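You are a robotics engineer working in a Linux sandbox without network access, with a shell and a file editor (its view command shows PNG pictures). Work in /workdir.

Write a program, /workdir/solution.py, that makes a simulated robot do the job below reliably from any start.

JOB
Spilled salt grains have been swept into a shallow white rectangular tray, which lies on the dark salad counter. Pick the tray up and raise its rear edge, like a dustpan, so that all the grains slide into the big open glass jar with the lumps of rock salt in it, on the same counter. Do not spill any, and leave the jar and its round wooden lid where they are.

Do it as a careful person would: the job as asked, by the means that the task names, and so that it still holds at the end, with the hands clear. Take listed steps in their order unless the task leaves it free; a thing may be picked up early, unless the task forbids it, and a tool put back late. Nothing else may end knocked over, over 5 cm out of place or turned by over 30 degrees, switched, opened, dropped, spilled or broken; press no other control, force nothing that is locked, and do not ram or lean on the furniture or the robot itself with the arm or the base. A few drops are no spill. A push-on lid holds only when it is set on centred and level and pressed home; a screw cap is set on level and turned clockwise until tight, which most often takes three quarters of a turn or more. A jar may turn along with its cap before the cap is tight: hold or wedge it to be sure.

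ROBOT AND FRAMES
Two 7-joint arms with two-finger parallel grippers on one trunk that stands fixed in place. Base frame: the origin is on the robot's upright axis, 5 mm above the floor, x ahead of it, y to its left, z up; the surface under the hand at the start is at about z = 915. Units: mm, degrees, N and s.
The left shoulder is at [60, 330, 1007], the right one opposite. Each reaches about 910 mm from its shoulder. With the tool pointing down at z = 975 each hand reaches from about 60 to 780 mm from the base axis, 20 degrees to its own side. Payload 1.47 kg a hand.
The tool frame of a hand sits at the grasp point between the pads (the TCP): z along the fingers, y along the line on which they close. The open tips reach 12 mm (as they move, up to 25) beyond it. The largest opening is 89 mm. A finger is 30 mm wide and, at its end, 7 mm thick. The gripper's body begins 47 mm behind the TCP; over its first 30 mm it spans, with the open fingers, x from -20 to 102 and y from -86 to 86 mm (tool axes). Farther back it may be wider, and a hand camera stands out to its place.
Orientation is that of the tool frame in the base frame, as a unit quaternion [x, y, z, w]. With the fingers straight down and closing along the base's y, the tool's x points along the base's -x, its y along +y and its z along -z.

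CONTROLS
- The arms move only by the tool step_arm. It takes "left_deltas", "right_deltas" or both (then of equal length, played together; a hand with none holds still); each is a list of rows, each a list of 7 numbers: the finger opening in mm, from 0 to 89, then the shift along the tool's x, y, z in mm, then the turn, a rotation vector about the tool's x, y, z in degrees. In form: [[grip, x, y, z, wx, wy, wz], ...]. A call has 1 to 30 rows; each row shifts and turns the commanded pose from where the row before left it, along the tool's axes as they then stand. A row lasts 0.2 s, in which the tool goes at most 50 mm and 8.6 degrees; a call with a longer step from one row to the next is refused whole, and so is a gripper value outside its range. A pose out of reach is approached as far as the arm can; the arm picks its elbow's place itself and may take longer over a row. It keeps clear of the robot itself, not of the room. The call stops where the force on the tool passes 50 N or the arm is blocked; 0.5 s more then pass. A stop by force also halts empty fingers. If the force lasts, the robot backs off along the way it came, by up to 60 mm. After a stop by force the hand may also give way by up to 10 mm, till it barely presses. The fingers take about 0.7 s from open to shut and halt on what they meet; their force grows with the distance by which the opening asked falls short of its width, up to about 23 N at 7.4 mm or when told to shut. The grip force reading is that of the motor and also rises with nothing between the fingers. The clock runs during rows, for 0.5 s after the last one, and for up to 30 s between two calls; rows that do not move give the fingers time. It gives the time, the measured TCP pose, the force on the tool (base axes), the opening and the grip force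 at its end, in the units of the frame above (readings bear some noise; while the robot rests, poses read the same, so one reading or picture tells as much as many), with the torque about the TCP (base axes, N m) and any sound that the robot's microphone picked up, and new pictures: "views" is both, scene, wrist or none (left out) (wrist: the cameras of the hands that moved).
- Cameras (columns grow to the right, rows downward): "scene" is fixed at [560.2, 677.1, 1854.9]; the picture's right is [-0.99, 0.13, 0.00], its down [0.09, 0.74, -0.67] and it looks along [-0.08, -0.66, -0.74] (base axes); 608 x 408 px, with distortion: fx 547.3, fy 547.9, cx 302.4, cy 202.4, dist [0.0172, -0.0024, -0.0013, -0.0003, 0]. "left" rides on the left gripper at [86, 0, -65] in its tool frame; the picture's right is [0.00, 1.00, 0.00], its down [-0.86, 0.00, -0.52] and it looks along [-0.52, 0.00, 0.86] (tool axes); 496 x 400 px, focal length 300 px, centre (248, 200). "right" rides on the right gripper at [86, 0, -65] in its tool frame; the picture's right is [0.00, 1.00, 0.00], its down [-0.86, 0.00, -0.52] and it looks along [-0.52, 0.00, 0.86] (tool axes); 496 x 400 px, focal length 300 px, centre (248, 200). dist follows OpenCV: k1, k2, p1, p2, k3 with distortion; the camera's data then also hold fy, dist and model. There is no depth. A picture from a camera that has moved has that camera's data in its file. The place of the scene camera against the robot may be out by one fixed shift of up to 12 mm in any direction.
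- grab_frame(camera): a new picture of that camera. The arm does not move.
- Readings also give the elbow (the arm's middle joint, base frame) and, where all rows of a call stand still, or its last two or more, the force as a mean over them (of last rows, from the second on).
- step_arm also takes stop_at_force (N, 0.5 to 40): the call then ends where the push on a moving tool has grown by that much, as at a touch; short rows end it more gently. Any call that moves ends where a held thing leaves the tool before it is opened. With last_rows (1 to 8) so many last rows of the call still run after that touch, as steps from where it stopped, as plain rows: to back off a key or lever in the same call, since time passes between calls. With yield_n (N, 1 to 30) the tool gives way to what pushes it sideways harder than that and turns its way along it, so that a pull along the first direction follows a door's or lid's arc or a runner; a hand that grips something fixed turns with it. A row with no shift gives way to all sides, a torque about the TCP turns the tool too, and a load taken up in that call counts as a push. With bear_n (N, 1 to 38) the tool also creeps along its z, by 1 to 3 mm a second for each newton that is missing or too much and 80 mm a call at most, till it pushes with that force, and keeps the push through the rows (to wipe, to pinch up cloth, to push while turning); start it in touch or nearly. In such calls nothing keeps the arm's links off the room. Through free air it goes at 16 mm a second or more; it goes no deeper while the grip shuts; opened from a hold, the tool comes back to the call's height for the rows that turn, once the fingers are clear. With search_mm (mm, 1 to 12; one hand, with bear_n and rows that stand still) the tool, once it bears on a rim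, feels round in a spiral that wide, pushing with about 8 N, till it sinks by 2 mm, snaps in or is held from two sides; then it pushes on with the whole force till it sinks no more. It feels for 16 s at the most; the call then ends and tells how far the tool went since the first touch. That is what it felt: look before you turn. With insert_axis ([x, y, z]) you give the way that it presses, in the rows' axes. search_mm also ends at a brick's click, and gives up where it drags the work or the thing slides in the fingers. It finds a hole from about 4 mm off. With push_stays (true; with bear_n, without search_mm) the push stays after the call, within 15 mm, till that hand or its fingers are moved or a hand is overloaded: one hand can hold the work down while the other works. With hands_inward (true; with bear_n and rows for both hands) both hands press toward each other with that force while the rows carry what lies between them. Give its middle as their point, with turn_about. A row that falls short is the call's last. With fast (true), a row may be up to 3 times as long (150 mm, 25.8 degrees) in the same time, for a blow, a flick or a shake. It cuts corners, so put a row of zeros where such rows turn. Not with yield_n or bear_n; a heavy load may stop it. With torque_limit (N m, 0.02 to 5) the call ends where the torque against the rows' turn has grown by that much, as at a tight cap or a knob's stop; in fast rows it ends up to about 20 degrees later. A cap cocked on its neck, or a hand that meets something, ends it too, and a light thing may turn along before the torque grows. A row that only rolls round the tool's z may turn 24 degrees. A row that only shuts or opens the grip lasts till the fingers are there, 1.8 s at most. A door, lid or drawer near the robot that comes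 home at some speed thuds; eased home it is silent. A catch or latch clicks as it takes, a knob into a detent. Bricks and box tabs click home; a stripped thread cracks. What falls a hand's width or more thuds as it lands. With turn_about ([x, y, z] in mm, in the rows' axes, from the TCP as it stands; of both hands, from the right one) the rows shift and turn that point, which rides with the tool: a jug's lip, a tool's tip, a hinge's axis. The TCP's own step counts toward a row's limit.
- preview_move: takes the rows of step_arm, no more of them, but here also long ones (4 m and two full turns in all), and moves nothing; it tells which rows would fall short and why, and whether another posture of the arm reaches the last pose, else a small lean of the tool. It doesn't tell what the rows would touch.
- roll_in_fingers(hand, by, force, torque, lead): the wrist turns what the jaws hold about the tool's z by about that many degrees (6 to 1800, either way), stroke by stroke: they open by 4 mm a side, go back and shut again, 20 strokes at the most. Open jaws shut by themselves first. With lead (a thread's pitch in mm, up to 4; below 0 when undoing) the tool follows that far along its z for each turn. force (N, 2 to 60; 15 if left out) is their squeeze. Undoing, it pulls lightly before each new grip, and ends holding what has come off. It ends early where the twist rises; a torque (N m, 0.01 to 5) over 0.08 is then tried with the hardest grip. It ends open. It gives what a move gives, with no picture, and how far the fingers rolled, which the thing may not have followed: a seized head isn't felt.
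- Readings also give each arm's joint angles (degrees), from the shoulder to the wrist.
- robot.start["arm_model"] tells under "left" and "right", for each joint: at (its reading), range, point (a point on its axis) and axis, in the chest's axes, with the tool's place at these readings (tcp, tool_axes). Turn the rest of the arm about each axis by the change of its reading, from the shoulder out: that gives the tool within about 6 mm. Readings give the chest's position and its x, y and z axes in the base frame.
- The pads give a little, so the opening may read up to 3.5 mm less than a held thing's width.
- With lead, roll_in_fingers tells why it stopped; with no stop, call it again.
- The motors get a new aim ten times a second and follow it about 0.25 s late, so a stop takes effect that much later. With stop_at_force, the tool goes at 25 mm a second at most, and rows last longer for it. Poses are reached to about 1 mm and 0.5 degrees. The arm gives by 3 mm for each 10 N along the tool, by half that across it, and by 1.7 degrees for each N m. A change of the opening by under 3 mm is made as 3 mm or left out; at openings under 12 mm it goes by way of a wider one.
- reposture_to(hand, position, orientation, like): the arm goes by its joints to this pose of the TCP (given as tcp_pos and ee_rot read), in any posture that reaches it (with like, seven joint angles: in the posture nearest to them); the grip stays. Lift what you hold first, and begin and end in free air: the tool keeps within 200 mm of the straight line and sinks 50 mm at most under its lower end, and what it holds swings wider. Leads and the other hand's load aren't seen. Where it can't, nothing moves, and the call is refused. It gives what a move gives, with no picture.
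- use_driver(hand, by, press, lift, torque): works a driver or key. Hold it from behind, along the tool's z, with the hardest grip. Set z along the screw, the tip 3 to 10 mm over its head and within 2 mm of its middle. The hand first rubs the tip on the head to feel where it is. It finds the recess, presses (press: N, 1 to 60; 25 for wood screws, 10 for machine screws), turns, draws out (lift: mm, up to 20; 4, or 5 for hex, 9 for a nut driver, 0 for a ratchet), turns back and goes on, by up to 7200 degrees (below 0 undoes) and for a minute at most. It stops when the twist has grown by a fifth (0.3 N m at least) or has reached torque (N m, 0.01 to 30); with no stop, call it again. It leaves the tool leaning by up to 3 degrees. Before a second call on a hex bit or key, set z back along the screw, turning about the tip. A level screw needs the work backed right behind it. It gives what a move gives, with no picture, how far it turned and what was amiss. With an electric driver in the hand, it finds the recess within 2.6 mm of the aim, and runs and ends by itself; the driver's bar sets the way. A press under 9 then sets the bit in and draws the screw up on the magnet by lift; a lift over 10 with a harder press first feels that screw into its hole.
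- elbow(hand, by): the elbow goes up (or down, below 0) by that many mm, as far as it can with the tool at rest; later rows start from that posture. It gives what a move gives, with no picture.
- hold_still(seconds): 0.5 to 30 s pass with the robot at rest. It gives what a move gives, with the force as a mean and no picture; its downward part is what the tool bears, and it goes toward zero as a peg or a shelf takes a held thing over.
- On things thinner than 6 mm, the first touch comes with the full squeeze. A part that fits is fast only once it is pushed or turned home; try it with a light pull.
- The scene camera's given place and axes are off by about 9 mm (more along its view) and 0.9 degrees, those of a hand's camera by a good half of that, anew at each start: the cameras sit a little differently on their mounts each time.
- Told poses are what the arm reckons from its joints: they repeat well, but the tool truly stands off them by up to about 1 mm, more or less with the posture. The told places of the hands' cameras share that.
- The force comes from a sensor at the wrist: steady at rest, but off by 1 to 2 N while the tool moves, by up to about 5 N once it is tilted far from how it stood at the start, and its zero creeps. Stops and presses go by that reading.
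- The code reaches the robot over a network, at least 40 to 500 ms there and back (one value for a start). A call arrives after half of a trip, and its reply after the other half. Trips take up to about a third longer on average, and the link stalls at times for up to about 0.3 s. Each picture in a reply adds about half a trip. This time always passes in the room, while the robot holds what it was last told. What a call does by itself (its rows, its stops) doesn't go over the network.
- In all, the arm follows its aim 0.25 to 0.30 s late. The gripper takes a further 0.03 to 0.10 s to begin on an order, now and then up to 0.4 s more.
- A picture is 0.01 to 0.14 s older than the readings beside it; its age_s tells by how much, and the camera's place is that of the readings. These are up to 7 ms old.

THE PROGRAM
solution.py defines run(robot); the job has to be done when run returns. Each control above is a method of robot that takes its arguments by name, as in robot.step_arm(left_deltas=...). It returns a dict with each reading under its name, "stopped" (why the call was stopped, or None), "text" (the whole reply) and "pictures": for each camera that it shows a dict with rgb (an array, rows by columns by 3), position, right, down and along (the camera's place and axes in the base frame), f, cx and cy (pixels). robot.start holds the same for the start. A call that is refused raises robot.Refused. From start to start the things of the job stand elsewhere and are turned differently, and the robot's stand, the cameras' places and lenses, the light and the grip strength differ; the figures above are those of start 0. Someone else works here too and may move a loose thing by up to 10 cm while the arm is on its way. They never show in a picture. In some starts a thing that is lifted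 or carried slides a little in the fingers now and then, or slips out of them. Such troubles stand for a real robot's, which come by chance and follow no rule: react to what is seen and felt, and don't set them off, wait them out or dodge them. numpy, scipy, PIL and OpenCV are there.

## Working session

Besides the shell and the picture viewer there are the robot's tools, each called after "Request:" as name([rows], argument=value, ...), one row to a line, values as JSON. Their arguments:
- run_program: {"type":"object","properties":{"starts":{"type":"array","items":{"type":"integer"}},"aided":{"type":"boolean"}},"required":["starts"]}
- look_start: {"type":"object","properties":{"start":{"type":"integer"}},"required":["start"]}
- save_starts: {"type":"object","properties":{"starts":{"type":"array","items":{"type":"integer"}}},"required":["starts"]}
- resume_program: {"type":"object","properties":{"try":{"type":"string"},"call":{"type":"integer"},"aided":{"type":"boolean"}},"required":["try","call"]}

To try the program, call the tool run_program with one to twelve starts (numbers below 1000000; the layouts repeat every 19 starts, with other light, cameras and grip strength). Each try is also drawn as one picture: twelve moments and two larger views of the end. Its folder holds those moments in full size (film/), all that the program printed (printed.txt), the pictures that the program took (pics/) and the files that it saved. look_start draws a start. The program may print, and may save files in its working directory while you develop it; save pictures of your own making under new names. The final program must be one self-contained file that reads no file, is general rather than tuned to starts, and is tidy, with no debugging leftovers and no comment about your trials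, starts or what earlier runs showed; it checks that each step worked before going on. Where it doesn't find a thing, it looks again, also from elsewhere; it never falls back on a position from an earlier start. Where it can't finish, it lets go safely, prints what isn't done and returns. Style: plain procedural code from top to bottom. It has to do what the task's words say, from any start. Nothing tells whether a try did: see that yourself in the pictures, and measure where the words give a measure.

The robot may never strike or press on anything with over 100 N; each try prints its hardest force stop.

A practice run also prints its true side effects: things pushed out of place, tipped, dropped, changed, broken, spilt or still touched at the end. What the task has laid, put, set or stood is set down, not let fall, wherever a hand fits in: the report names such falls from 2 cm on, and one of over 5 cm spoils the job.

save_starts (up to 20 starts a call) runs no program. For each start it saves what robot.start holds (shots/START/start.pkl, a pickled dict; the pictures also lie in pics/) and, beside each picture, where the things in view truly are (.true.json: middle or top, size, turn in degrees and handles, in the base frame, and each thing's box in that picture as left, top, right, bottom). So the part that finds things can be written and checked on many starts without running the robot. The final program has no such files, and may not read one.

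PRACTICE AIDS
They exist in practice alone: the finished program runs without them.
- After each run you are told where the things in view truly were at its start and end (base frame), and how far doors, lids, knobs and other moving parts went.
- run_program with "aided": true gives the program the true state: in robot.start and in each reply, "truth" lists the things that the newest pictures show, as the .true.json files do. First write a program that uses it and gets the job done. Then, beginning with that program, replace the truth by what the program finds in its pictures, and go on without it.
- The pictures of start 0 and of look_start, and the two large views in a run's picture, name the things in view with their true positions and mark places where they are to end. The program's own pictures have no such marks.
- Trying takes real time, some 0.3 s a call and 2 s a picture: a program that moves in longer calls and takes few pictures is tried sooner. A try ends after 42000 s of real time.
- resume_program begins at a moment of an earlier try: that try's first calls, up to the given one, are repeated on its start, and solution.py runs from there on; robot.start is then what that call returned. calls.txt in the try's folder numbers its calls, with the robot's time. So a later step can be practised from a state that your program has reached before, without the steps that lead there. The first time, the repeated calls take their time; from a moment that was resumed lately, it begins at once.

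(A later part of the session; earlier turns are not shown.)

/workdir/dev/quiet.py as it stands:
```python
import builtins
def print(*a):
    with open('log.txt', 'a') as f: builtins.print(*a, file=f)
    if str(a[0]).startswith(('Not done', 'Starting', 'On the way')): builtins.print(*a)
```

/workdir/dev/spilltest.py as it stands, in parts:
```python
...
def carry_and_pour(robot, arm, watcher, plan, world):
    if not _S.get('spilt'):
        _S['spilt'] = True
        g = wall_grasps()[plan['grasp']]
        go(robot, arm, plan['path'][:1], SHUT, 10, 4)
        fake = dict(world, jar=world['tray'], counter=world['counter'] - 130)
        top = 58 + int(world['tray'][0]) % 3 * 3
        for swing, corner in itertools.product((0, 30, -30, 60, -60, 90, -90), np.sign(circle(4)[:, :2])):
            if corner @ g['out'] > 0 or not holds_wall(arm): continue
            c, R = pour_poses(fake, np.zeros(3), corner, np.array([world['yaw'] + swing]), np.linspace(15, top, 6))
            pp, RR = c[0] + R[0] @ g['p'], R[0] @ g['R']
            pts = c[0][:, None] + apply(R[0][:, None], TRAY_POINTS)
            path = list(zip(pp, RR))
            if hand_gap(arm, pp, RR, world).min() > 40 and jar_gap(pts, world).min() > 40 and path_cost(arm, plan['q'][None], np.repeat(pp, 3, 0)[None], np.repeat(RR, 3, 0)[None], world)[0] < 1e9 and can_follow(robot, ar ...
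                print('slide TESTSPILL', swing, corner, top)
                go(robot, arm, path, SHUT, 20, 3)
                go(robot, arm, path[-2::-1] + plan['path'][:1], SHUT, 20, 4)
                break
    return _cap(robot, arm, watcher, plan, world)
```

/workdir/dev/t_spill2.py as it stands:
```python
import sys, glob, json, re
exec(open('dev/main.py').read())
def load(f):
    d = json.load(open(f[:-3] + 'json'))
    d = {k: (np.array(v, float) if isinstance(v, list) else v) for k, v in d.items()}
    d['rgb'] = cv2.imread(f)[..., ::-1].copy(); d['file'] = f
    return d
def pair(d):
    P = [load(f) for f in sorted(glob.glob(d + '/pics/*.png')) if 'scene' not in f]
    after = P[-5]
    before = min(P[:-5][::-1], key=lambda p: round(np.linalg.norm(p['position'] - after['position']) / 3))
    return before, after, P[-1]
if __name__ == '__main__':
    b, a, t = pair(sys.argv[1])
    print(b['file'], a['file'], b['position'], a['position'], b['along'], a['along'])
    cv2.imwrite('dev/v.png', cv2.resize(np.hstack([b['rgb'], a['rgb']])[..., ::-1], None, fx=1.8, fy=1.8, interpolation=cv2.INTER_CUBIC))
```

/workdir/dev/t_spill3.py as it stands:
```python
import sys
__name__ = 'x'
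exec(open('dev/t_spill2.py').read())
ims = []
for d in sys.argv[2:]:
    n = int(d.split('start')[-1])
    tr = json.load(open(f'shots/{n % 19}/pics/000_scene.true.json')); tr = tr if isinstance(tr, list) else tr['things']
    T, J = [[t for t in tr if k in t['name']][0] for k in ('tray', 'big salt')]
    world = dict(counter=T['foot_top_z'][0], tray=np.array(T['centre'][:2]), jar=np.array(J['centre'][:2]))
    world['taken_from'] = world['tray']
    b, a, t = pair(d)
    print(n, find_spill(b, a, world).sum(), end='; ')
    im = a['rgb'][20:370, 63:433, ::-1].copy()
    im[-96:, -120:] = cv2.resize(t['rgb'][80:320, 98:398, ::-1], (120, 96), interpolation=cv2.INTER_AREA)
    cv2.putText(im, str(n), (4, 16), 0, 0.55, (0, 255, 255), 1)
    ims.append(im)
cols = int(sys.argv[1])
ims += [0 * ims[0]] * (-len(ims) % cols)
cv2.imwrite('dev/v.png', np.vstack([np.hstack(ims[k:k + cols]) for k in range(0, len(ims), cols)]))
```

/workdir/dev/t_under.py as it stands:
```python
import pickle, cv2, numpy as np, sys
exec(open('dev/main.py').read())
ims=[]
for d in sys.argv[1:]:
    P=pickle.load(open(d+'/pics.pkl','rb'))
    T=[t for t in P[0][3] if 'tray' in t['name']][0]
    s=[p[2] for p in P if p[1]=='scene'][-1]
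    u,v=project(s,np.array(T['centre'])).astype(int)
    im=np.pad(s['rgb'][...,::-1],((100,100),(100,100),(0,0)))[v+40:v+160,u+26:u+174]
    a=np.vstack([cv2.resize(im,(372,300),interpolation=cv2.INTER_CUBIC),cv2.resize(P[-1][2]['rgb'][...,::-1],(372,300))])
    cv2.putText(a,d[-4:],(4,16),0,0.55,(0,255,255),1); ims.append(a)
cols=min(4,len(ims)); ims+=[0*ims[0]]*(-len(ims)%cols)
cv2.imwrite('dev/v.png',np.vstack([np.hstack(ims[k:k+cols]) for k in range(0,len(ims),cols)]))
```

View /workdir/dev/v.png

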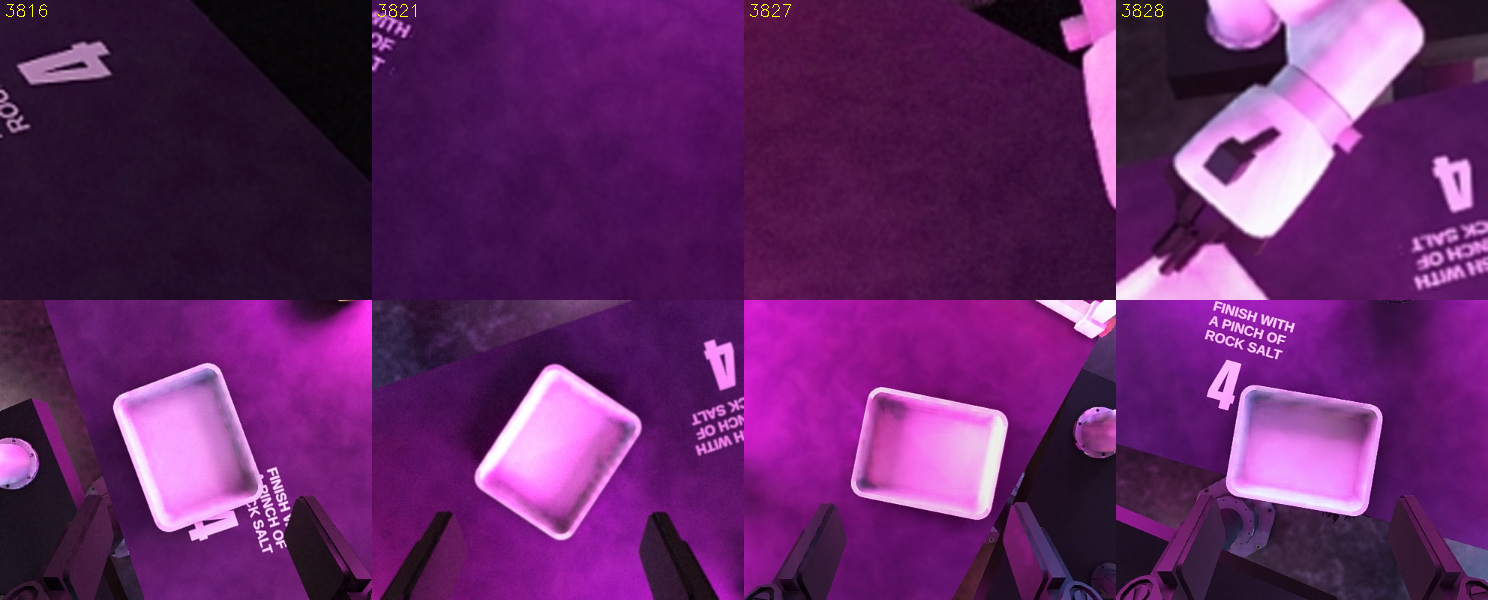

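```bash
cd /workdir && sed -i "s/top = 58 + int(world\['tray'\]\[0\]) % 3 \* 3/top = 70 + int(world['tray'][0]) % 3 * 3/" dev/spilltest.py && grep -n "top =" dev/spilltest.py && cat dev/main.py dev/wrap.py dev/spilltest.py dev/quiet.py > solution.py
```

```text
9:        top = 70 + int(world['tray'][0]) % 3 * 3
```

Request:
run_program(starts=[3816,3821,3827,3828], aided=true)

```text
start 3816: the program ran to its end; ended at 168 s after 80 calls; force stops 0; side effects: none; picture: runs/054_start3816/film.png
truly, at the start (base frame, mm): shallow salad tray middle [472.0, 198.0, 931.0], turned -92.0 degrees; big salt jar middle [897.0, -146.0, 1005.0], turned -133.0 degrees
truly, at the end (base frame, mm): shallow salad tray middle [472.0, 201.0, 931.0], turned -92.0 degrees; big salt jar middle [897.0, -146.0, 1005.0], turned -133.0 degrees

start 3821: the program ran to its end; ended at 131 s after 85 calls; force stops 0; side effects: none; picture: runs/054_start3821/film.png
truly, at the start (base frame, mm): shallow salad tray middle [777.0, 149.0, 932.0], turned -56.0 degrees; big salt jar middle [393.0, -132.0, 1006.0], turned 41.0 degrees; rock salt lump middle [340.0, -136.0, 951.0], turned 141.0 degrees; rock salt lump middle [372.0, -83.0, 951.0], turned 91.0 degrees; rock salt lump middle [380.0, -183.0, 951.0], turned -169.0 degrees; rock salt lump middle [393.0, -133.0, 951.0], turned -69.0 degrees; rock salt lump middle [433.0, -97.0, 951.0], turned 41.0 degrees; rock salt lump middle [437.0, -159.0, 951.0], turned -119.0 degrees
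truly, at the end (base frame, mm): shallow salad tray middle [778.0, 147.0, 932.0], turned -56.0 degrees; big salt jar middle [393.0, -132.0, 1006.0], turned 41.0 degrees; wooden jar lid middle [446.0, -399.0, 939.0], turned 86.0 degrees

start 3827: the program ran to its end; ended at 171 s after 83 calls; force stops 0; side effects: none; picture: runs/054_start3827/film.png
truly, at the start (base frame, mm): shallow salad tray middle [433.0, -122.0, 925.0], turned 11.0 degrees; big salt jar middle [820.0, 99.0, 999.0], turned -129.0 degrees
truly, at the end (base frame, mm): shallow salad tray middle [552.0, 27.0, 925.0], turned 11.0 degrees; big salt jar middle [820.0, 99.0, 999.0], turned -129.0 degrees; menu stand middle [412.0, -801.0, 1187.0], turned -89.0 degrees; rock salt lump middle [772.0, 119.0, 944.0], turned 71.0 degrees; rock salt lump middle [787.0, 58.0, 944.0], turned -129.0 degrees; rock salt lump middle [820.0, 100.0, 944.0], turned 121.0 degrees; rock salt lump middle [824.0, 151.0, 944.0], turned 21.0 degrees; rock salt lump middle [849.0, 54.0, 944.0], turned -79.0 degrees; rock salt lump middle [872.0, 112.0, 944.0], turned -29.0 degrees

start 3828: the program ran to its end; ended at 166 s after 80 calls; force stops 0; side effects: spilled 4 ml or g; something was spilt; picture: runs/054_start3828/film.png
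truly, at the start (base frame, mm): shallow salad tray middle [508.0, -219.0, 940.0], turned 103.0 degrees; big salt jar middle [876.0, -233.0, 1013.0], turned 59.0 degrees; iced tea dispenser clasp middle [552.0, 655.0, 1261.0], turned to 0.0 degrees (shut 0.0, open 100.0); iced tea dispenser tap middle [481.0, 647.0, 1041.0], turned to 0.0 degrees (shut 0.0, open 90.0)
truly, at the end (base frame, mm): shallow salad tray middle [507.0, -220.0, 944.0], turned 103.0 degrees; big salt jar middle [876.0, -233.0, 1013.0], turned 59.0 degrees; iced tea dispenser clasp middle [552.0, 655.0, 1261.0], turned to 0.0 degrees (shut 0.0, open 100.0); iced tea dispenser lid middle [628.0, 664.0, 1273.0], turned to -0.0 degrees (shut 0.0, open 125.0); iced tea dispenser tap middle [481.0, 647.0, 1041.0], turned to 0.0 degrees (shut 0.0, open 90.0); rock salt lump middle [827.0, -253.0, 959.0], turned 159.0 degrees; rock salt lump middle [842.0, -193.0, 959.0], turned 109.0 degrees
truly, parts that move: iced tea dispenser clasp turns from 0 (shut) to 100 (open) degrees: 0 at the start, 0 to 0 on the way, 0 at the end; iced tea dispenser tap turns from 0 (shut) to 90 (open) degrees: 0 at the start, 0 to 0 on the way, 0 at the end; iced tea dispenser lid turns from 0 (shut) to 125 (open) degrees: -0 at the start, -0 to -0 on the way, -0 at the end
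```

```bash
cd /workdir && cp dev/main.py solution.py; for d in runs/054_*; do echo == $d; grep -E "TESTSPILL|rest|shift|spill|grains|STOP|TRUE|down" $d/log.txt | cut -c1-160; done; python3 dev/t_under.py runs/054_*
```

```text
== runs/054_start3816
grains 2358
slide TESTSPILL 0 [1. 1.] 70
rest True
down [1.7 1.8 5.5] t 147.5
spill 1
grains 0
rest True
The grains are in the jar, and the empty tray lies on the counter.
== runs/054_start3821
grains 832
rest True
down [ 0.8 -1.7  1. ] t 113.9
spill 0
grains 0
rest True
The grains are in the jar, and the empty tray lies on the counter.
== runs/054_start3827
grains 2464
slide TESTSPILL 0 [-1.  1.] 70
rest False
The tray rocks where it was set down.
shift [120. 150.   0.]
rest True
down [120.2 148.4   0. ] t 154.5
spill 2
grains 0
rest True
The grains are in the jar, and the empty tray lies on the counter.
== runs/054_start3828
grains 3081
slide TESTSPILL 0 [-1.  1.] 76
rest True
down [-0.6 -0.1 -0.7] t 144.4
spill 0
grains 0
rest True
The grains are in the jar, and the empty tray lies on the counter.
```

View /workdir/dev/v.png

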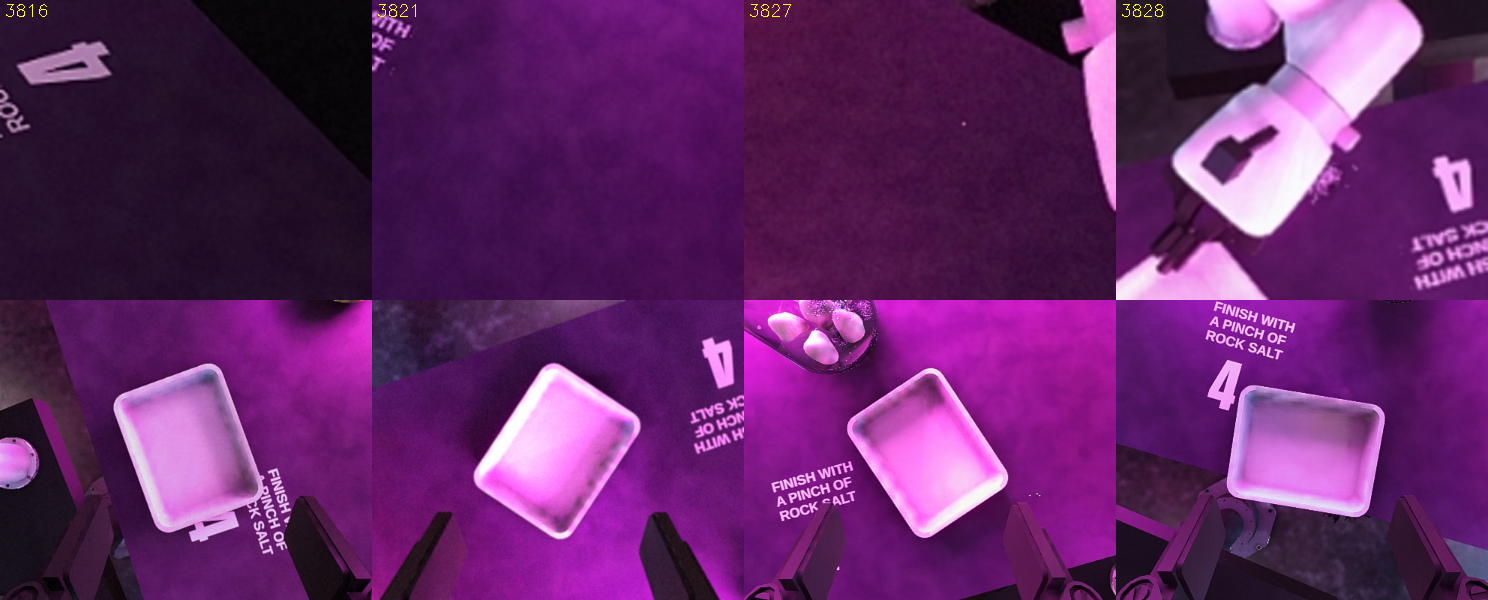

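```bash
cd /workdir && cp dev/main.py solution.py && cp dev/main.py dev/main_v7.py && python3 -m py_compile solution.py && awk 'length>120' solution.py | wc -l && grep -n -i -E "truth|open\(|pickle|imwrite|debug|trial" solution.py; python3 -m pyflakes solution.py 2>&1 | head
```

```text
0
python3.13: No module named pyflakes
```

Request:
run_program(starts=[3830,3831,3832,3833,3834,3835,3836,3837,3838,3839])

```text
start 3830: the program ran to its end; ended at 139 s after 70 calls; force stops 0; side effects: none; picture: runs/055_start3830/film.png
truly, at the start (base frame, mm): shallow salad tray middle [781.0, 185.0, 938.0], turned 7.0 degrees; big salt jar middle [601.0, -69.0, 1012.0], turned -143.0 degrees
truly, at the end (base frame, mm): shallow salad tray middle [780.0, 182.0, 938.0], turned 6.0 degrees; big salt jar middle [601.0, -69.0, 1012.0], turned -143.0 degrees; rock salt lump middle [617.0, -19.0, 957.0], turned 7.0 degrees; rock salt lump middle [653.0, -69.0, 957.0], turned -43.0 degrees; rock salt lump middle [559.0, -38.0, 957.0], turned 57.0 degrees; rock salt lump middle [600.0, -68.0, 957.0], turned 107.0 degrees; rock salt lump middle [617.0, -119.0, 957.0], turned -93.0 degrees; rock salt lump middle [558.0, -101.0, 957.0], turned -143.0 degrees
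The grains are in the jar, and the empty tray lies on the counter.

start 3831: the program ran to its end; ended at 130 s after 71 calls; force stops 0; side effects: none; picture: runs/055_start3831/film.png
truly, at the start (base frame, mm): shallow salad tray middle [706.0, -34.0, 937.0], turned -101.0 degrees; big salt jar middle [443.0, 164.0, 1010.0], turned 176.0 degrees; rock salt lump middle [390.0, 168.0, 956.0], turned 176.0 degrees; rock salt lump middle [423.0, 115.0, 956.0], turned -134.0 degrees; rock salt lump middle [432.0, 215.0, 956.0], turned 16.0 degrees; rock salt lump middle [444.0, 165.0, 956.0], turned 66.0 degrees; rock salt lump middle [483.0, 129.0, 956.0], turned -84.0 degrees; rock salt lump middle [488.0, 191.0, 956.0], turned -34.0 degrees
truly, at the end (base frame, mm): shallow salad tray middle [707.0, -35.0, 937.0], turned -101.0 degrees; big salt jar middle [443.0, 164.0, 1010.0], turned 176.0 degrees; rock salt lump middle [483.0, 129.0, 956.0], turned -84.0 degrees; rock salt lump middle [488.0, 191.0, 956.0], turned -34.0 degrees; rock salt lump middle [423.0, 115.0, 956.0], turned -134.0 degrees; rock salt lump middle [444.0, 165.0, 956.0], turned 66.0 degrees; rock salt lump middle [432.0, 215.0, 956.0], turned 16.0 degrees; rock salt lump middle [390.0, 168.0, 956.0], turned 176.0 degrees
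The grains are in the jar, and the empty tray lies on the counter.

start 3832: the program ran to its end; ended at 157 s after 70 calls; force stops 0; side effects: none; picture: runs/055_start3832/film.png
truly, at the start (base frame, mm): shallow salad tray middle [822.0, 63.0, 943.0], turned 94.0 degrees; big salt jar middle [562.0, -67.0, 1016.0], turned -105.0 degrees
truly, at the end (base frame, mm): shallow salad tray middle [822.0, 63.0, 943.0], turned 94.0 degrees; big salt jar middle [562.0, -67.0, 1016.0], turned -105.0 degrees; rock salt lump middle [603.0, -35.0, 962.0], turned -5.0 degrees; rock salt lump middle [544.0, -18.0, 962.0], turned 45.0 degrees; rock salt lump middle [606.0, -96.0, 962.0], turned -55.0 degrees; rock salt lump middle [561.0, -66.0, 962.0], turned 145.0 degrees; rock salt lump middle [510.0, -68.0, 962.0], turned 95.0 degrees; rock salt lump middle [548.0, -118.0, 962.0], turned -105.0 degrees
The grains are in the jar, and the empty tray lies on the counter.

start 3833: the program ran to its end; ended at 143 s after 71 calls; force stops 0; side effects: none; picture: runs/055_start3833/film.png
truly, at the start (base frame, mm): shallow salad tray middle [770.0, -209.0, 930.0], turned -89.0 degrees; big salt jar middle [550.0, 122.0, 1004.0], turned -109.0 degrees; rock salt lump middle [498.0, 124.0, 949.0], turned 91.0 degrees
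truly, at the end (base frame, mm): shallow salad tray middle [772.0, -211.0, 930.0], turned -88.0 degrees; big salt jar middle [550.0, 122.0, 1004.0], turned -109.0 degrees; rock salt lump middle [592.0, 90.0, 949.0], turned -59.0 degrees; rock salt lump middle [533.0, 72.0, 949.0], turned -109.0 degrees
The grains are in the jar, and the empty tray lies on the counter.

start 3834: the program ran to its end; ended at 140 s after 71 calls; force stops 0; side effects: none; picture: runs/055_start3834/film.png
truly, at the start (base frame, mm): shallow salad tray middle [562.0, 12.0, 939.0], turned 3.0 degrees; big salt jar middle [877.0, -41.0, 1012.0], turned 115.0 degrees
truly, at the end (base frame, mm): shallow salad tray middle [564.0, 13.0, 939.0], turned 3.0 degrees; big salt jar middle [877.0, -41.0, 1012.0], turned 115.0 degrees; rock salt lump middle [824.0, -48.0, 958.0], turned 165.0 degrees; rock salt lump middle [854.0, 7.0, 958.0], turned 115.0 degrees; rock salt lump middle [866.0, -93.0, 958.0], turned -145.0 degrees; rock salt lump middle [878.0, -41.0, 958.0], turned 5.0 degrees
truly, parts that move: iced tea dispenser tap turns from 0 (shut) to 90 (open) degrees: 0 at the start, 0 to 0 on the way, 0 at the end
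The grains are in the jar, and the empty tray lies on the counter.

start 3835: the program ran to its end; ended at 152 s after 70 calls; force stops 0; side effects: none; picture: runs/055_start3835/film.png
truly, at the start (base frame, mm): shallow salad tray middle [472.0, 198.0, 931.0], turned -92.0 degrees; big salt jar middle [897.0, -146.0, 1005.0], turned -133.0 degrees
truly, at the end (base frame, mm): shallow salad tray middle [472.0, 197.0, 931.0], turned -92.0 degrees; big salt jar middle [897.0, -146.0, 1005.0], turned -133.0 degrees; iced tea dispenser clasp middle [579.0, 762.0, 1252.0], turned to 0.0 degrees (shut 0.0, open 100.0); iced tea dispenser lid middle [655.0, 757.0, 1264.0], turned to -0.0 degrees (shut 0.0, open 125.0)
truly, parts that move: iced tea dispenser clasp turns from 0 (shut) to 100 (open) degrees: 0 at the start, 0 to 0 on the way, 0 at the end; iced tea dispenser lid turns from 0 (shut) to 125 (open) degrees: -0 at the start, -0 to -0 on the way, -0 at the end; iced tea dispenser tap turns from 0 (shut) to 90 (open) degrees: 0 at the start, 0 to 0 on the way, 0 at the end
The grains are in the jar, and the empty tray lies on the counter.

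start 3836: the program ran to its end; ended at 145 s after 71 calls; force stops 0; side effects: none; picture: runs/055_start3836/film.png
truly, at the start (base frame, mm): shallow salad tray middle [486.0, -300.0, 941.0], turned 16.0 degrees; big salt jar middle [907.0, -196.0, 1015.0], turned -80.0 degrees
truly, at the end (base frame, mm): shallow salad tray middle [487.0, -302.0, 941.0], turned 16.0 degrees; big salt jar middle [907.0, -196.0, 1015.0], turned -80.0 degrees
The grains are in the jar, and the empty tray lies on the counter.

start 3837: the program ran to its end; ended at 130 s after 70 calls; force stops 0; side effects: none; picture: runs/055_start3837/film.png
truly, at the start (base frame, mm): shallow salad tray middle [475.0, 21.0, 941.0], turned -30.0 degrees; big salt jar middle [774.0, 60.0, 1015.0], turned 17.0 degrees
truly, at the end (base frame, mm): shallow salad tray middle [478.0, 21.0, 941.0], turned -29.0 degrees; big salt jar middle [774.0, 60.0, 1015.0], turned 17.0 degrees; rock salt lump middle [724.0, 78.0, 960.0], turned 117.0 degrees; rock salt lump middle [742.0, 19.0, 960.0], turned 167.0 degrees; rock salt lump middle [774.0, 59.0, 960.0], turned -93.0 degrees; rock salt lump middle [775.0, 113.0, 960.0], turned 67.0 degrees; rock salt lump middle [803.0, 17.0, 960.0], turned -143.0 degrees
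The grains are in the jar, and the empty tray lies on the counter.

start 3838: the program ran to its end; ended at 240 s after 123 calls; force stops 0; side effects: spilled 39 ml or g; something was spilt; picture: runs/055_start3838/film.png
truly, at the start (base frame, mm): shallow salad tray middle [765.0, 84.0, 929.0], turned -127.0 degrees; big salt jar middle [428.0, 94.0, 1002.0], turned 174.0 degrees; rock salt lump middle [375.0, 100.0, 948.0], turned 174.0 degrees; rock salt lump middle [418.0, 146.0, 948.0], turned 14.0 degrees; rock salt lump middle [406.0, 46.0, 948.0], turned -136.0 degrees; rock salt lump middle [428.0, 95.0, 948.0], turned 64.0 degrees; rock salt lump middle [474.0, 120.0, 948.0], turned -36.0 degrees; rock salt lump middle [467.0, 59.0, 948.0], turned -86.0 degrees
truly, at the end (base frame, mm): big salt jar middle [428.0, 94.0, 1002.0], turned 174.0 degrees; rock salt lump middle [474.0, 120.0, 948.0], turned -36.0 degrees; rock salt lump middle [418.0, 146.0, 948.0], turned 14.0 degrees; rock salt lump middle [467.0, 59.0, 948.0], turned -86.0 degrees; rock salt lump middle [428.0, 95.0, 948.0], turned 64.0 degrees
Starting over: the tray slipped out of the fingers
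Not done: the tray was not found
The tray fell with the grains in it, so some of them may have jumped out onto the counter.

start 3839: the program ran to its end; ended at 141 s after 70 calls; force stops 0; side effects: none; picture: runs/055_start3839/film.png
truly, at the start (base frame, mm): shallow salad tray middle [874.0, -22.0, 937.0], turned 98.0 degrees; big salt jar middle [431.0, 111.0, 1010.0], turned 156.0 degrees; wooden jar lid middle [518.0, -489.0, 944.0], turned 88.0 degrees; rock salt lump middle [382.0, 132.0, 956.0], turned 156.0 degrees; rock salt lump middle [395.0, 71.0, 956.0], turned -154.0 degrees; rock salt lump middle [437.0, 162.0, 956.0], turned -4.0 degrees; rock salt lump middle [431.0, 111.0, 956.0], turned 46.0 degrees; rock salt lump middle [457.0, 65.0, 956.0], turned -104.0 degrees; rock salt lump middle [482.0, 121.0, 956.0], turned -54.0 degrees
truly, at the end (base frame, mm): shallow salad tray middle [873.0, -19.0, 937.0], turned 98.0 degrees; big salt jar middle [431.0, 111.0, 1010.0], turned 156.0 degrees; rock salt lump middle [457.0, 65.0, 956.0], turned -104.0 degrees; rock salt lump middle [482.0, 121.0, 956.0], turned -54.0 degrees
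The grains are in the jar, and the empty tray lies on the counter.
```

```bash
cd /workdir && python3 dev/t_spill3.py 4 runs/055_*
```

```text
3830 0; 3831 2; 3832 1; 3833 0; 3834 0; 3835 1; 3836 0; 3837 0; 3838 0; 3839 1; 
```

View /workdir/dev/v.png

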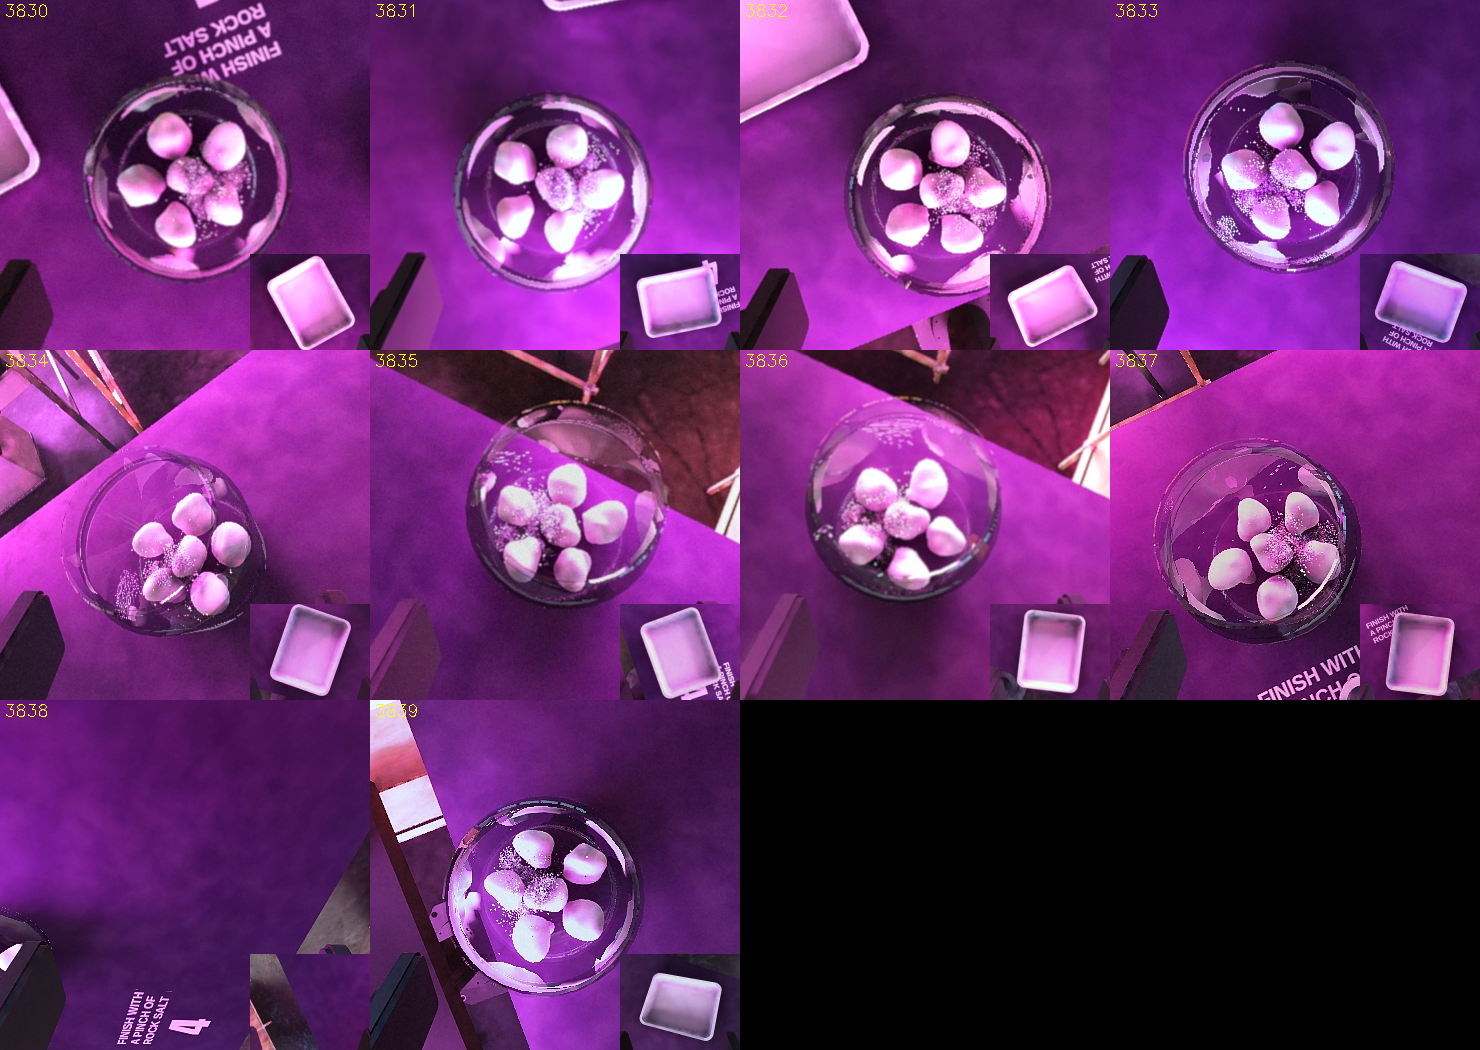

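View /workdir/runs/055_start3838/film.png

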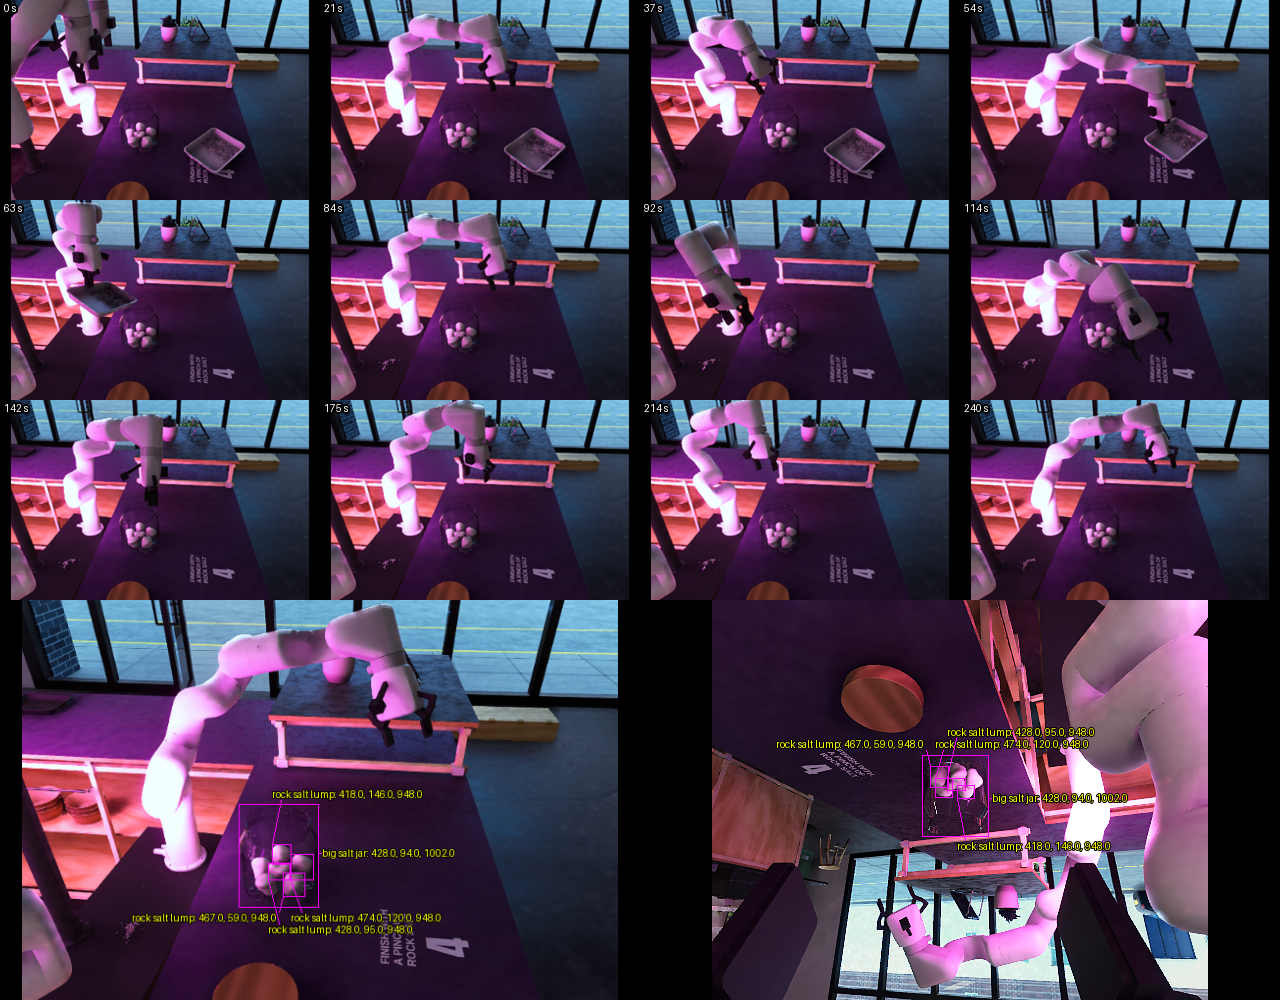

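```bash
cd /workdir && ls runs/055_start3838/pics/*.png | xargs -n1 basename | tr '\n' ' '; echo; cat runs/055_start3838/calls.txt | head -50 | awk '{printf "%s:%s:%s ", $1,$2,$4}'; ls runs/055_start3838 runs/055_start3838/film
```

```text
000_left.png 000_right.png 000_scene.png 004_left.png 007_left.png 009_left.png 012_left.png 015_left.png 017_left.png 020_left.png 022_left.png 023_scene.png 024_right.png 028_scene.png 029_right.png 030_left.png 032_left.png 041_scene.png 042_right.png 044_scene.png 045_right.png 047_scene.png 048_right.png 054_left.png 057_left.png 060_left.png 061_scene.png 063_left.png 066_left.png 069_left.png 071_left.png 074_left.png 076_left.png 079_left.png 081_left.png 083_left.png 086_left.png 088_left.png 091_left.png 093_left.png 096_left.png 098_left.png 101_left.png 103_left.png 106_left.png 108_left.png 110_left.png 113_left.png 115_left.png 117_left.png 120_left.png 122_left.png 124_left.png 127_left.png 129_left.png 131_left.png 134_left.png 136_left.png 138_left.png 141_left.png 143_left.png 145_left.png 148_left.png 
1:7.5:reposture_to 2:11.1:reposture_to 3:11.2:grab_frame 4:13.5:reposture_to 5:13.5:grab_frame 6:16.5:reposture_to 7:16.6:grab_frame 8:20.8:reposture_to 9:20.8:grab_frame 10:27.1:reposture_to 11:27.2:grab_frame 12:31.4:reposture_to 13:31.5:grab_frame 14:33.2:reposture_to 15:33.3:grab_frame 16:36.4:reposture_to 17:36.5:grab_frame 18:36.6:grab_frame 19:36.7:grab_frame 20:39.8:reposture_to 21:41.3:step_arm 22:41.4:preview_move 23:41.5:grab_frame 24:41.6:grab_frame 25:41.8:grab_frame 26:43.7:step_arm 27:43.8:grab_frame 28:46.4:step_arm 29:47.6:step_arm 30:49.6:step_arm 31:50.5:step_arm 32:51.9:step_arm 33:53.7:step_arm 34:53.8:grab_frame 35:53.9:grab_frame 36:58.5:step_arm 37:58.6:grab_frame 38:58.7:grab_frame 39:63.3:step_arm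 40:63.4:grab_frame 41:63.5:grab_frame 42:67.2:step_arm 43:68.8:step_arm 44:70.3:reposture_to 45:73.6:reposture_to 46:73.6:grab_frame 47:77.7:reposture_to 48:77.8:grab_frame 49:83.9:reposture_to 50:84.0:grab_frame runs/055_start3838:
calls.txt
film
film.png
pics
printed.txt
solution.py

runs/055_start3838/film:
00_0s.png
01_21s.png
02_37s.png
03_54s.png
04_63s.png
05_84s.png
06_92s.png
07_114s.png
08_142s.png
09_175s.png
10_214s.png
11_240s.png
```

```bash
cd /workdir && python3 - <<'E'
import cv2, numpy as np, json
d='runs/055_start3838/pics/'
print(open(d+'047_scene.json').read()[:600])
rows=[]
for s,r in (('041','042'),('044','045'),('047','048')):
    a=cv2.imread(d+s+'_scene.png')[:400]; b=cv2.imread(d+r+'_right.png')[::-1,::-1]
    rows.append(np.hstack([a,b]))
cv2.imwrite('dev/v.png',cv2.resize(np.vstack(rows),None,fx=1.4,fy=1.4,interpolation=cv2.INTER_CUBIC))
E
```

```text
{"position": [657.5, -685.1, 1671.0], "right": [0.9841, 0.1774, 0.0], "down": [0.0947, -0.525, -0.8458], "along": [-0.1501, 0.8324, -0.5335], "f": 477.4, "cx": 302.4, "cy": 202.4, "fy": 477.9, "dist": [0.0172, -0.0024, -0.0013, -0.0003, 0], "model": "radial", "age_s": 0.088}
```

View /workdir/dev/v.png

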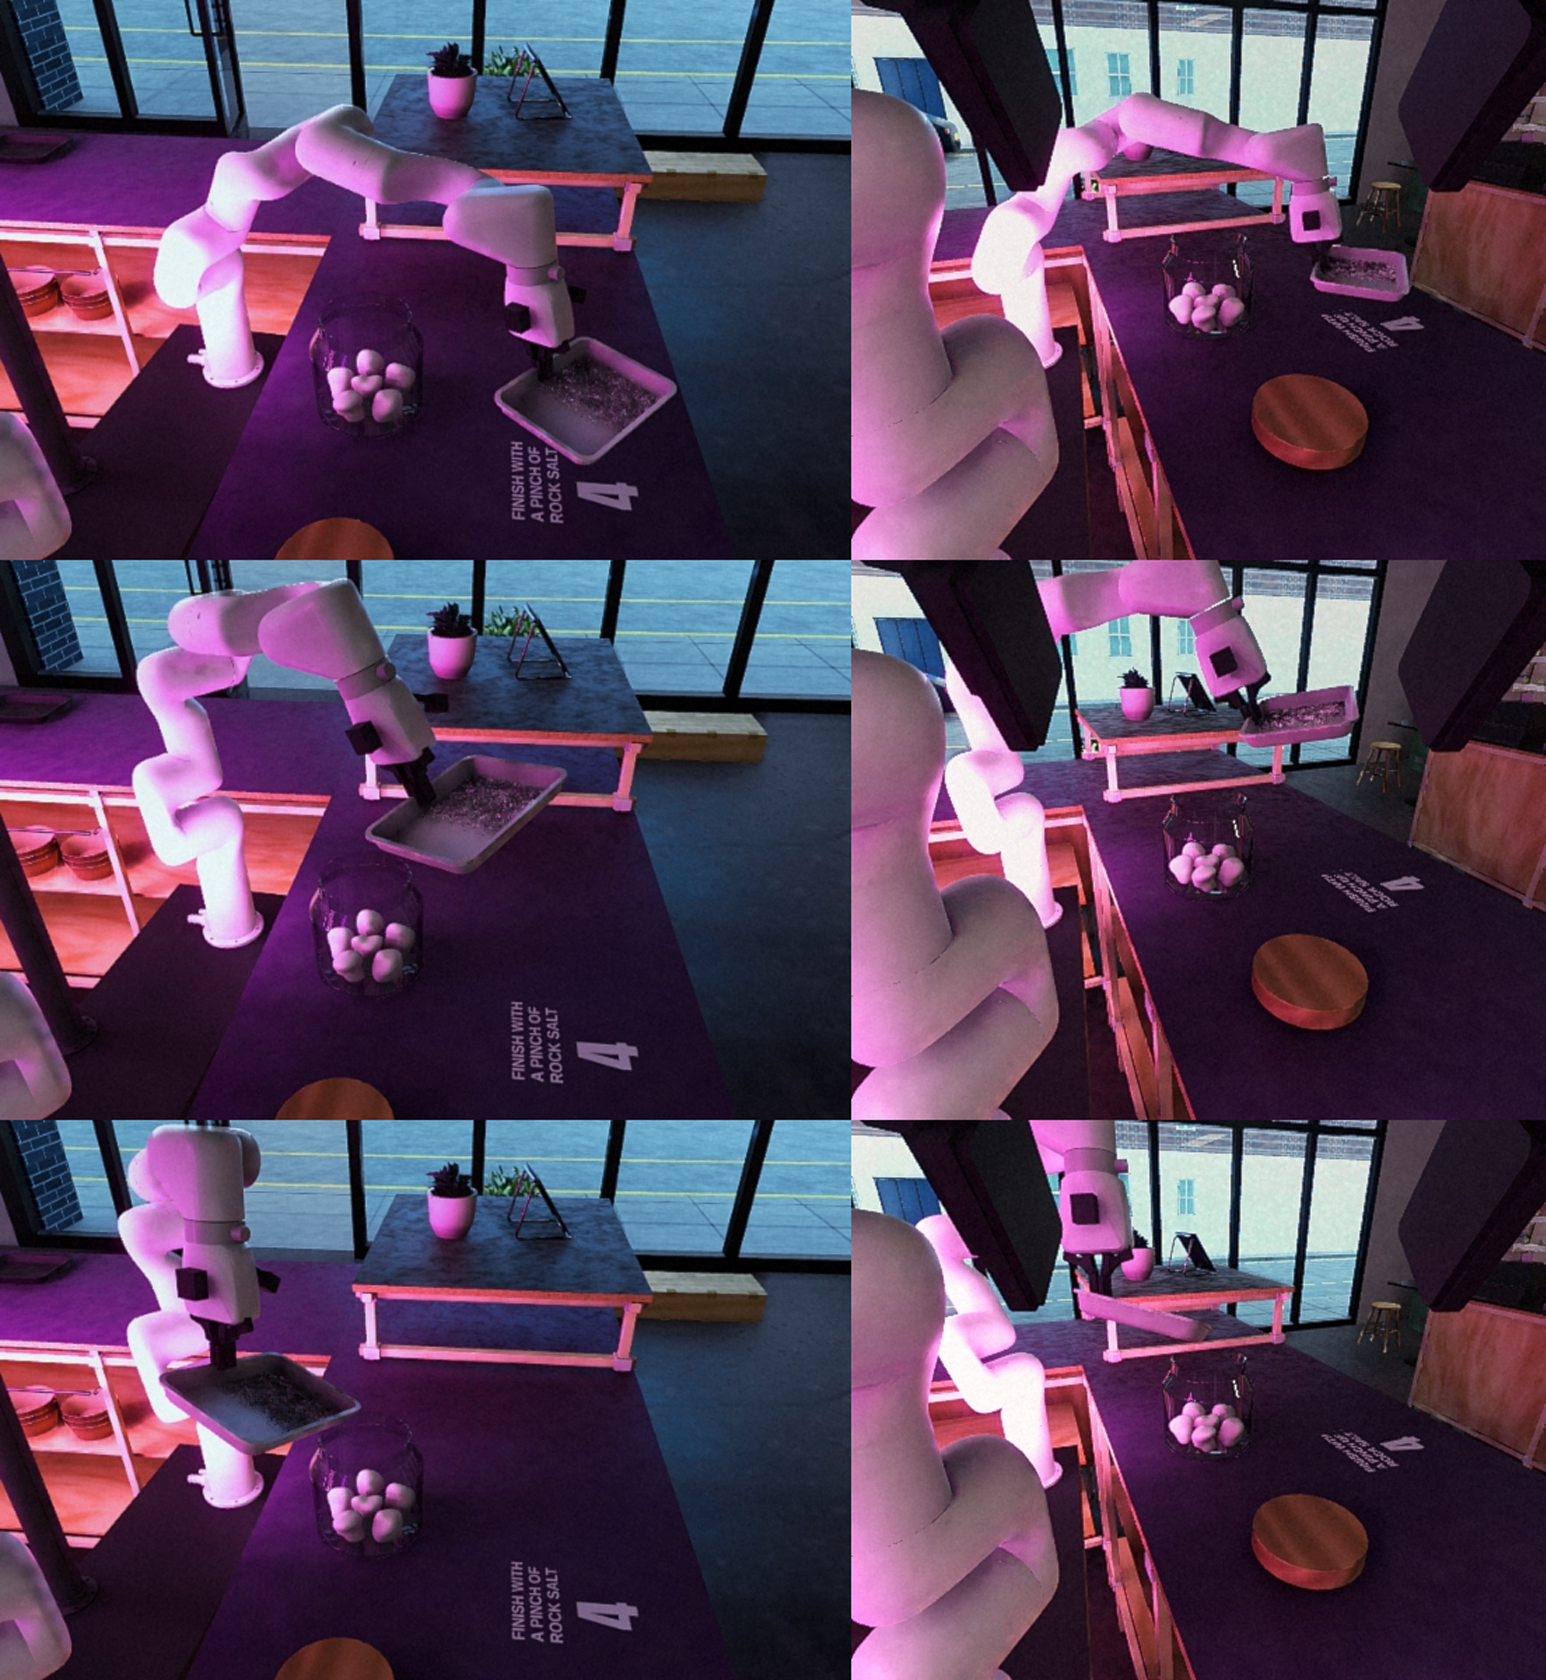

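```bash
cd /workdir && cat > solution.py <<'E'
def run(robot):
    print(robot.start['text'][:1500])
    r = robot.grab_frame(camera='left')
    print([t for t in r.get('truth', []) if 'tray' in t['name']])
    r = robot.grab_frame(camera='scene')
    print([t for t in r.get('truth', []) if 'tray' in t['name']])
E
```

```text
(no output)
```

Request:
resume_program(try="055_start3838", call=42, aided=true)

```text
start 3838: the program ran to its end; ended at 67 s after 2 calls; force stops 0; side effects: spilled 19 ml or g; pan is still touched; something was spilt; picture: runs/056_start3838/film.png
truly, at the start (base frame, mm): shallow salad tray middle [765.0, 84.0, 929.0], turned -127.0 degrees; big salt jar middle [428.0, 94.0, 1002.0], turned 174.0 degrees; rock salt lump middle [375.0, 100.0, 948.0], turned 174.0 degrees; rock salt lump middle [418.0, 146.0, 948.0], turned 14.0 degrees; rock salt lump middle [406.0, 46.0, 948.0], turned -136.0 degrees; rock salt lump middle [428.0, 95.0, 948.0], turned 64.0 degrees; rock salt lump middle [474.0, 120.0, 948.0], turned -36.0 degrees; rock salt lump middle [467.0, 59.0, 948.0], turned -86.0 degrees
truly, at the end (base frame, mm): shallow salad tray middle [132.0, -5.0, 840.0], turned -175.0 degrees; big salt jar middle [428.0, 94.0, 1002.0], turned 174.0 degrees; rock salt lump middle [375.0, 100.0, 948.0], turned 174.0 degrees; rock salt lump middle [406.0, 46.0, 948.0], turned -136.0 degrees; rock salt lump middle [428.0, 95.0, 948.0], turned 64.0 degrees; rock salt lump middle [418.0, 146.0, 948.0], turned 14.0 degrees; rock salt lump middle [467.0, 59.0, 948.0], turned -86.0 degrees; rock salt lump middle [474.0, 120.0, 948.0], turned -36.0 degrees
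time_s: 67.2
left_tcp_pos: [275.2, 76.0, 1275.0]
left_ee_rot: [0.784, 0.56, -0.267, 0.028]
left_wrist_force: [-0.2, -0.1, 0.2]
left_moment: [0.02, -0.04, 0.03]
left_grip_width: 0.0
left_grip_force: 22.7
left_joint angles: [38.9, -13.7, -10.2, 84.0, 30.4, 117.0, 112.6]
left_elbow: [51.0, 349.1, 1303.9]
right_tcp_pos: [240.3, -516.7, 1336.4]
right_ee_rot: [-0.571, 0.764, 0.178, 0.242]
right_wrist_force: [-0.5, -0.6, 0.7]
right_moment: [0.02, -0.05, -0.02]
right_grip_width: 88.9
right_grip_force: 0.0
right_joint angles: [-36.1, -0.8, -36.3, 56.1, 37.7, 148.7, 62.7]
right_elbow: [72.9, -378.0, 1301.1]
left joints allow a turn about the tool's z of: [360.0, -60.0]
chest position: [-0.2, 0.3, 1006.9]
chest axes: [[1.0, 0.0, 0.0001], [0.0, 1.0, -0.0001], [-0.0001, 0.0001, 1.0]]
stopped in row 14 (left hand): the held thing left the tool; the commanded pose is now the measured one
[{'name': 'shallow salad tray', 'centre': [184.0, -3.0, 916.0], 'size': [220.0, 170.0, 28.0], 'yaw': -164.0, 'tilt': 30, 'foot_top_z': [835.0, 996.0]}]
[{'name': 'shallow salad tray', 'centre': [138.0, -8.0, 836.0], 'size': [220.0, 170.0, 28.0], 'yaw': -178.0, 'tilt': 59, 'foot_top_z': [734.0, 939.0]}]
```

Request:
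resume_program(try="055_start3838", call=39, aided=true)

```text
start 3838: the program ran to its end; ended at 64 s after 2 calls; force stops 0; side effects: pan is still touched; picture: runs/057_start3838/film.png
truly, at the start (base frame, mm): shallow salad tray middle [765.0, 84.0, 929.0], turned -127.0 degrees; big salt jar middle [428.0, 94.0, 1002.0], turned 174.0 degrees; rock salt lump middle [375.0, 100.0, 948.0], turned 174.0 degrees; rock salt lump middle [418.0, 146.0, 948.0], turned 14.0 degrees; rock salt lump middle [406.0, 46.0, 948.0], turned -136.0 degrees; rock salt lump middle [428.0, 95.0, 948.0], turned 64.0 degrees; rock salt lump middle [474.0, 120.0, 948.0], turned -36.0 degrees; rock salt lump middle [467.0, 59.0, 948.0], turned -86.0 degrees
truly, at the end (base frame, mm): shallow salad tray middle [312.0, 20.0, 1186.0], turned -111.0 degrees; big salt jar middle [428.0, 94.0, 1002.0], turned 174.0 degrees; rock salt lump middle [375.0, 100.0, 948.0], turned 174.0 degrees; rock salt lump middle [406.0, 46.0, 948.0], turned -136.0 degrees; rock salt lump middle [428.0, 95.0, 948.0], turned 64.0 degrees; rock salt lump middle [418.0, 146.0, 948.0], turned 14.0 degrees; rock salt lump middle [467.0, 59.0, 948.0], turned -86.0 degrees; rock salt lump middle [474.0, 120.0, 948.0], turned -36.0 degrees
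time_s: 63.3
left_tcp_pos: [242.5, 60.2, 1236.0]
left_ee_rot: [0.818, 0.567, -0.065, 0.071]
left_wrist_force: [0.1, -0.2, -1.9]
left_moment: [0.05, 0.11, 0.01]
left_grip_width: 3.2
left_grip_force: 25.4
left_joint angles: [41.2, -27.2, 5.0, 99.6, 11.1, 100.5, 117.9]
left_elbow: [-9.0, 384.1, 1290.9]
right_tcp_pos: [240.6, -516.9, 1336.2]
right_ee_rot: [-0.571, 0.764, 0.178, 0.242]
right_wrist_force: [-0.4, -0.5, 0.7]
right_moment: [0.01, -0.04, -0.02]
right_grip_width: 88.9
right_grip_force: 0.0
right_joint angles: [-36.1, -0.8, -36.3, 56.1, 37.7, 148.8, 62.7]
right_elbow: [72.9, -378.0, 1301.1]
left joints allow a turn about the tool's z of: [360.0, -110.0]
chest position: [0.0, 0.2, 1006.9]
chest axes: [[1.0, 0.0, -0.0001], [0.0, 1.0, 0.0], [0.0001, 0.0, 1.0]]
[{'name': 'shallow salad tray', 'centre': [312.0, 20.0, 1186.0], 'size': [220.0, 170.0, 28.0], 'yaw': -111.0, 'tilt': 21, 'foot_top_z': [1123.0, 1249.0]}]
[{'name': 'shallow salad tray', 'centre': [312.0, 20.0, 1186.0], 'size': [220.0, 170.0, 28.0], 'yaw': -111.0, 'tilt': 21, 'foot_top_z': [1123.0, 1249.0]}]
```

```bash
cd /workdir && cp dev/main.py solution.py; ls runs | tail -3
```

```text
055_start3839
056_start3838
057_start3838
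```

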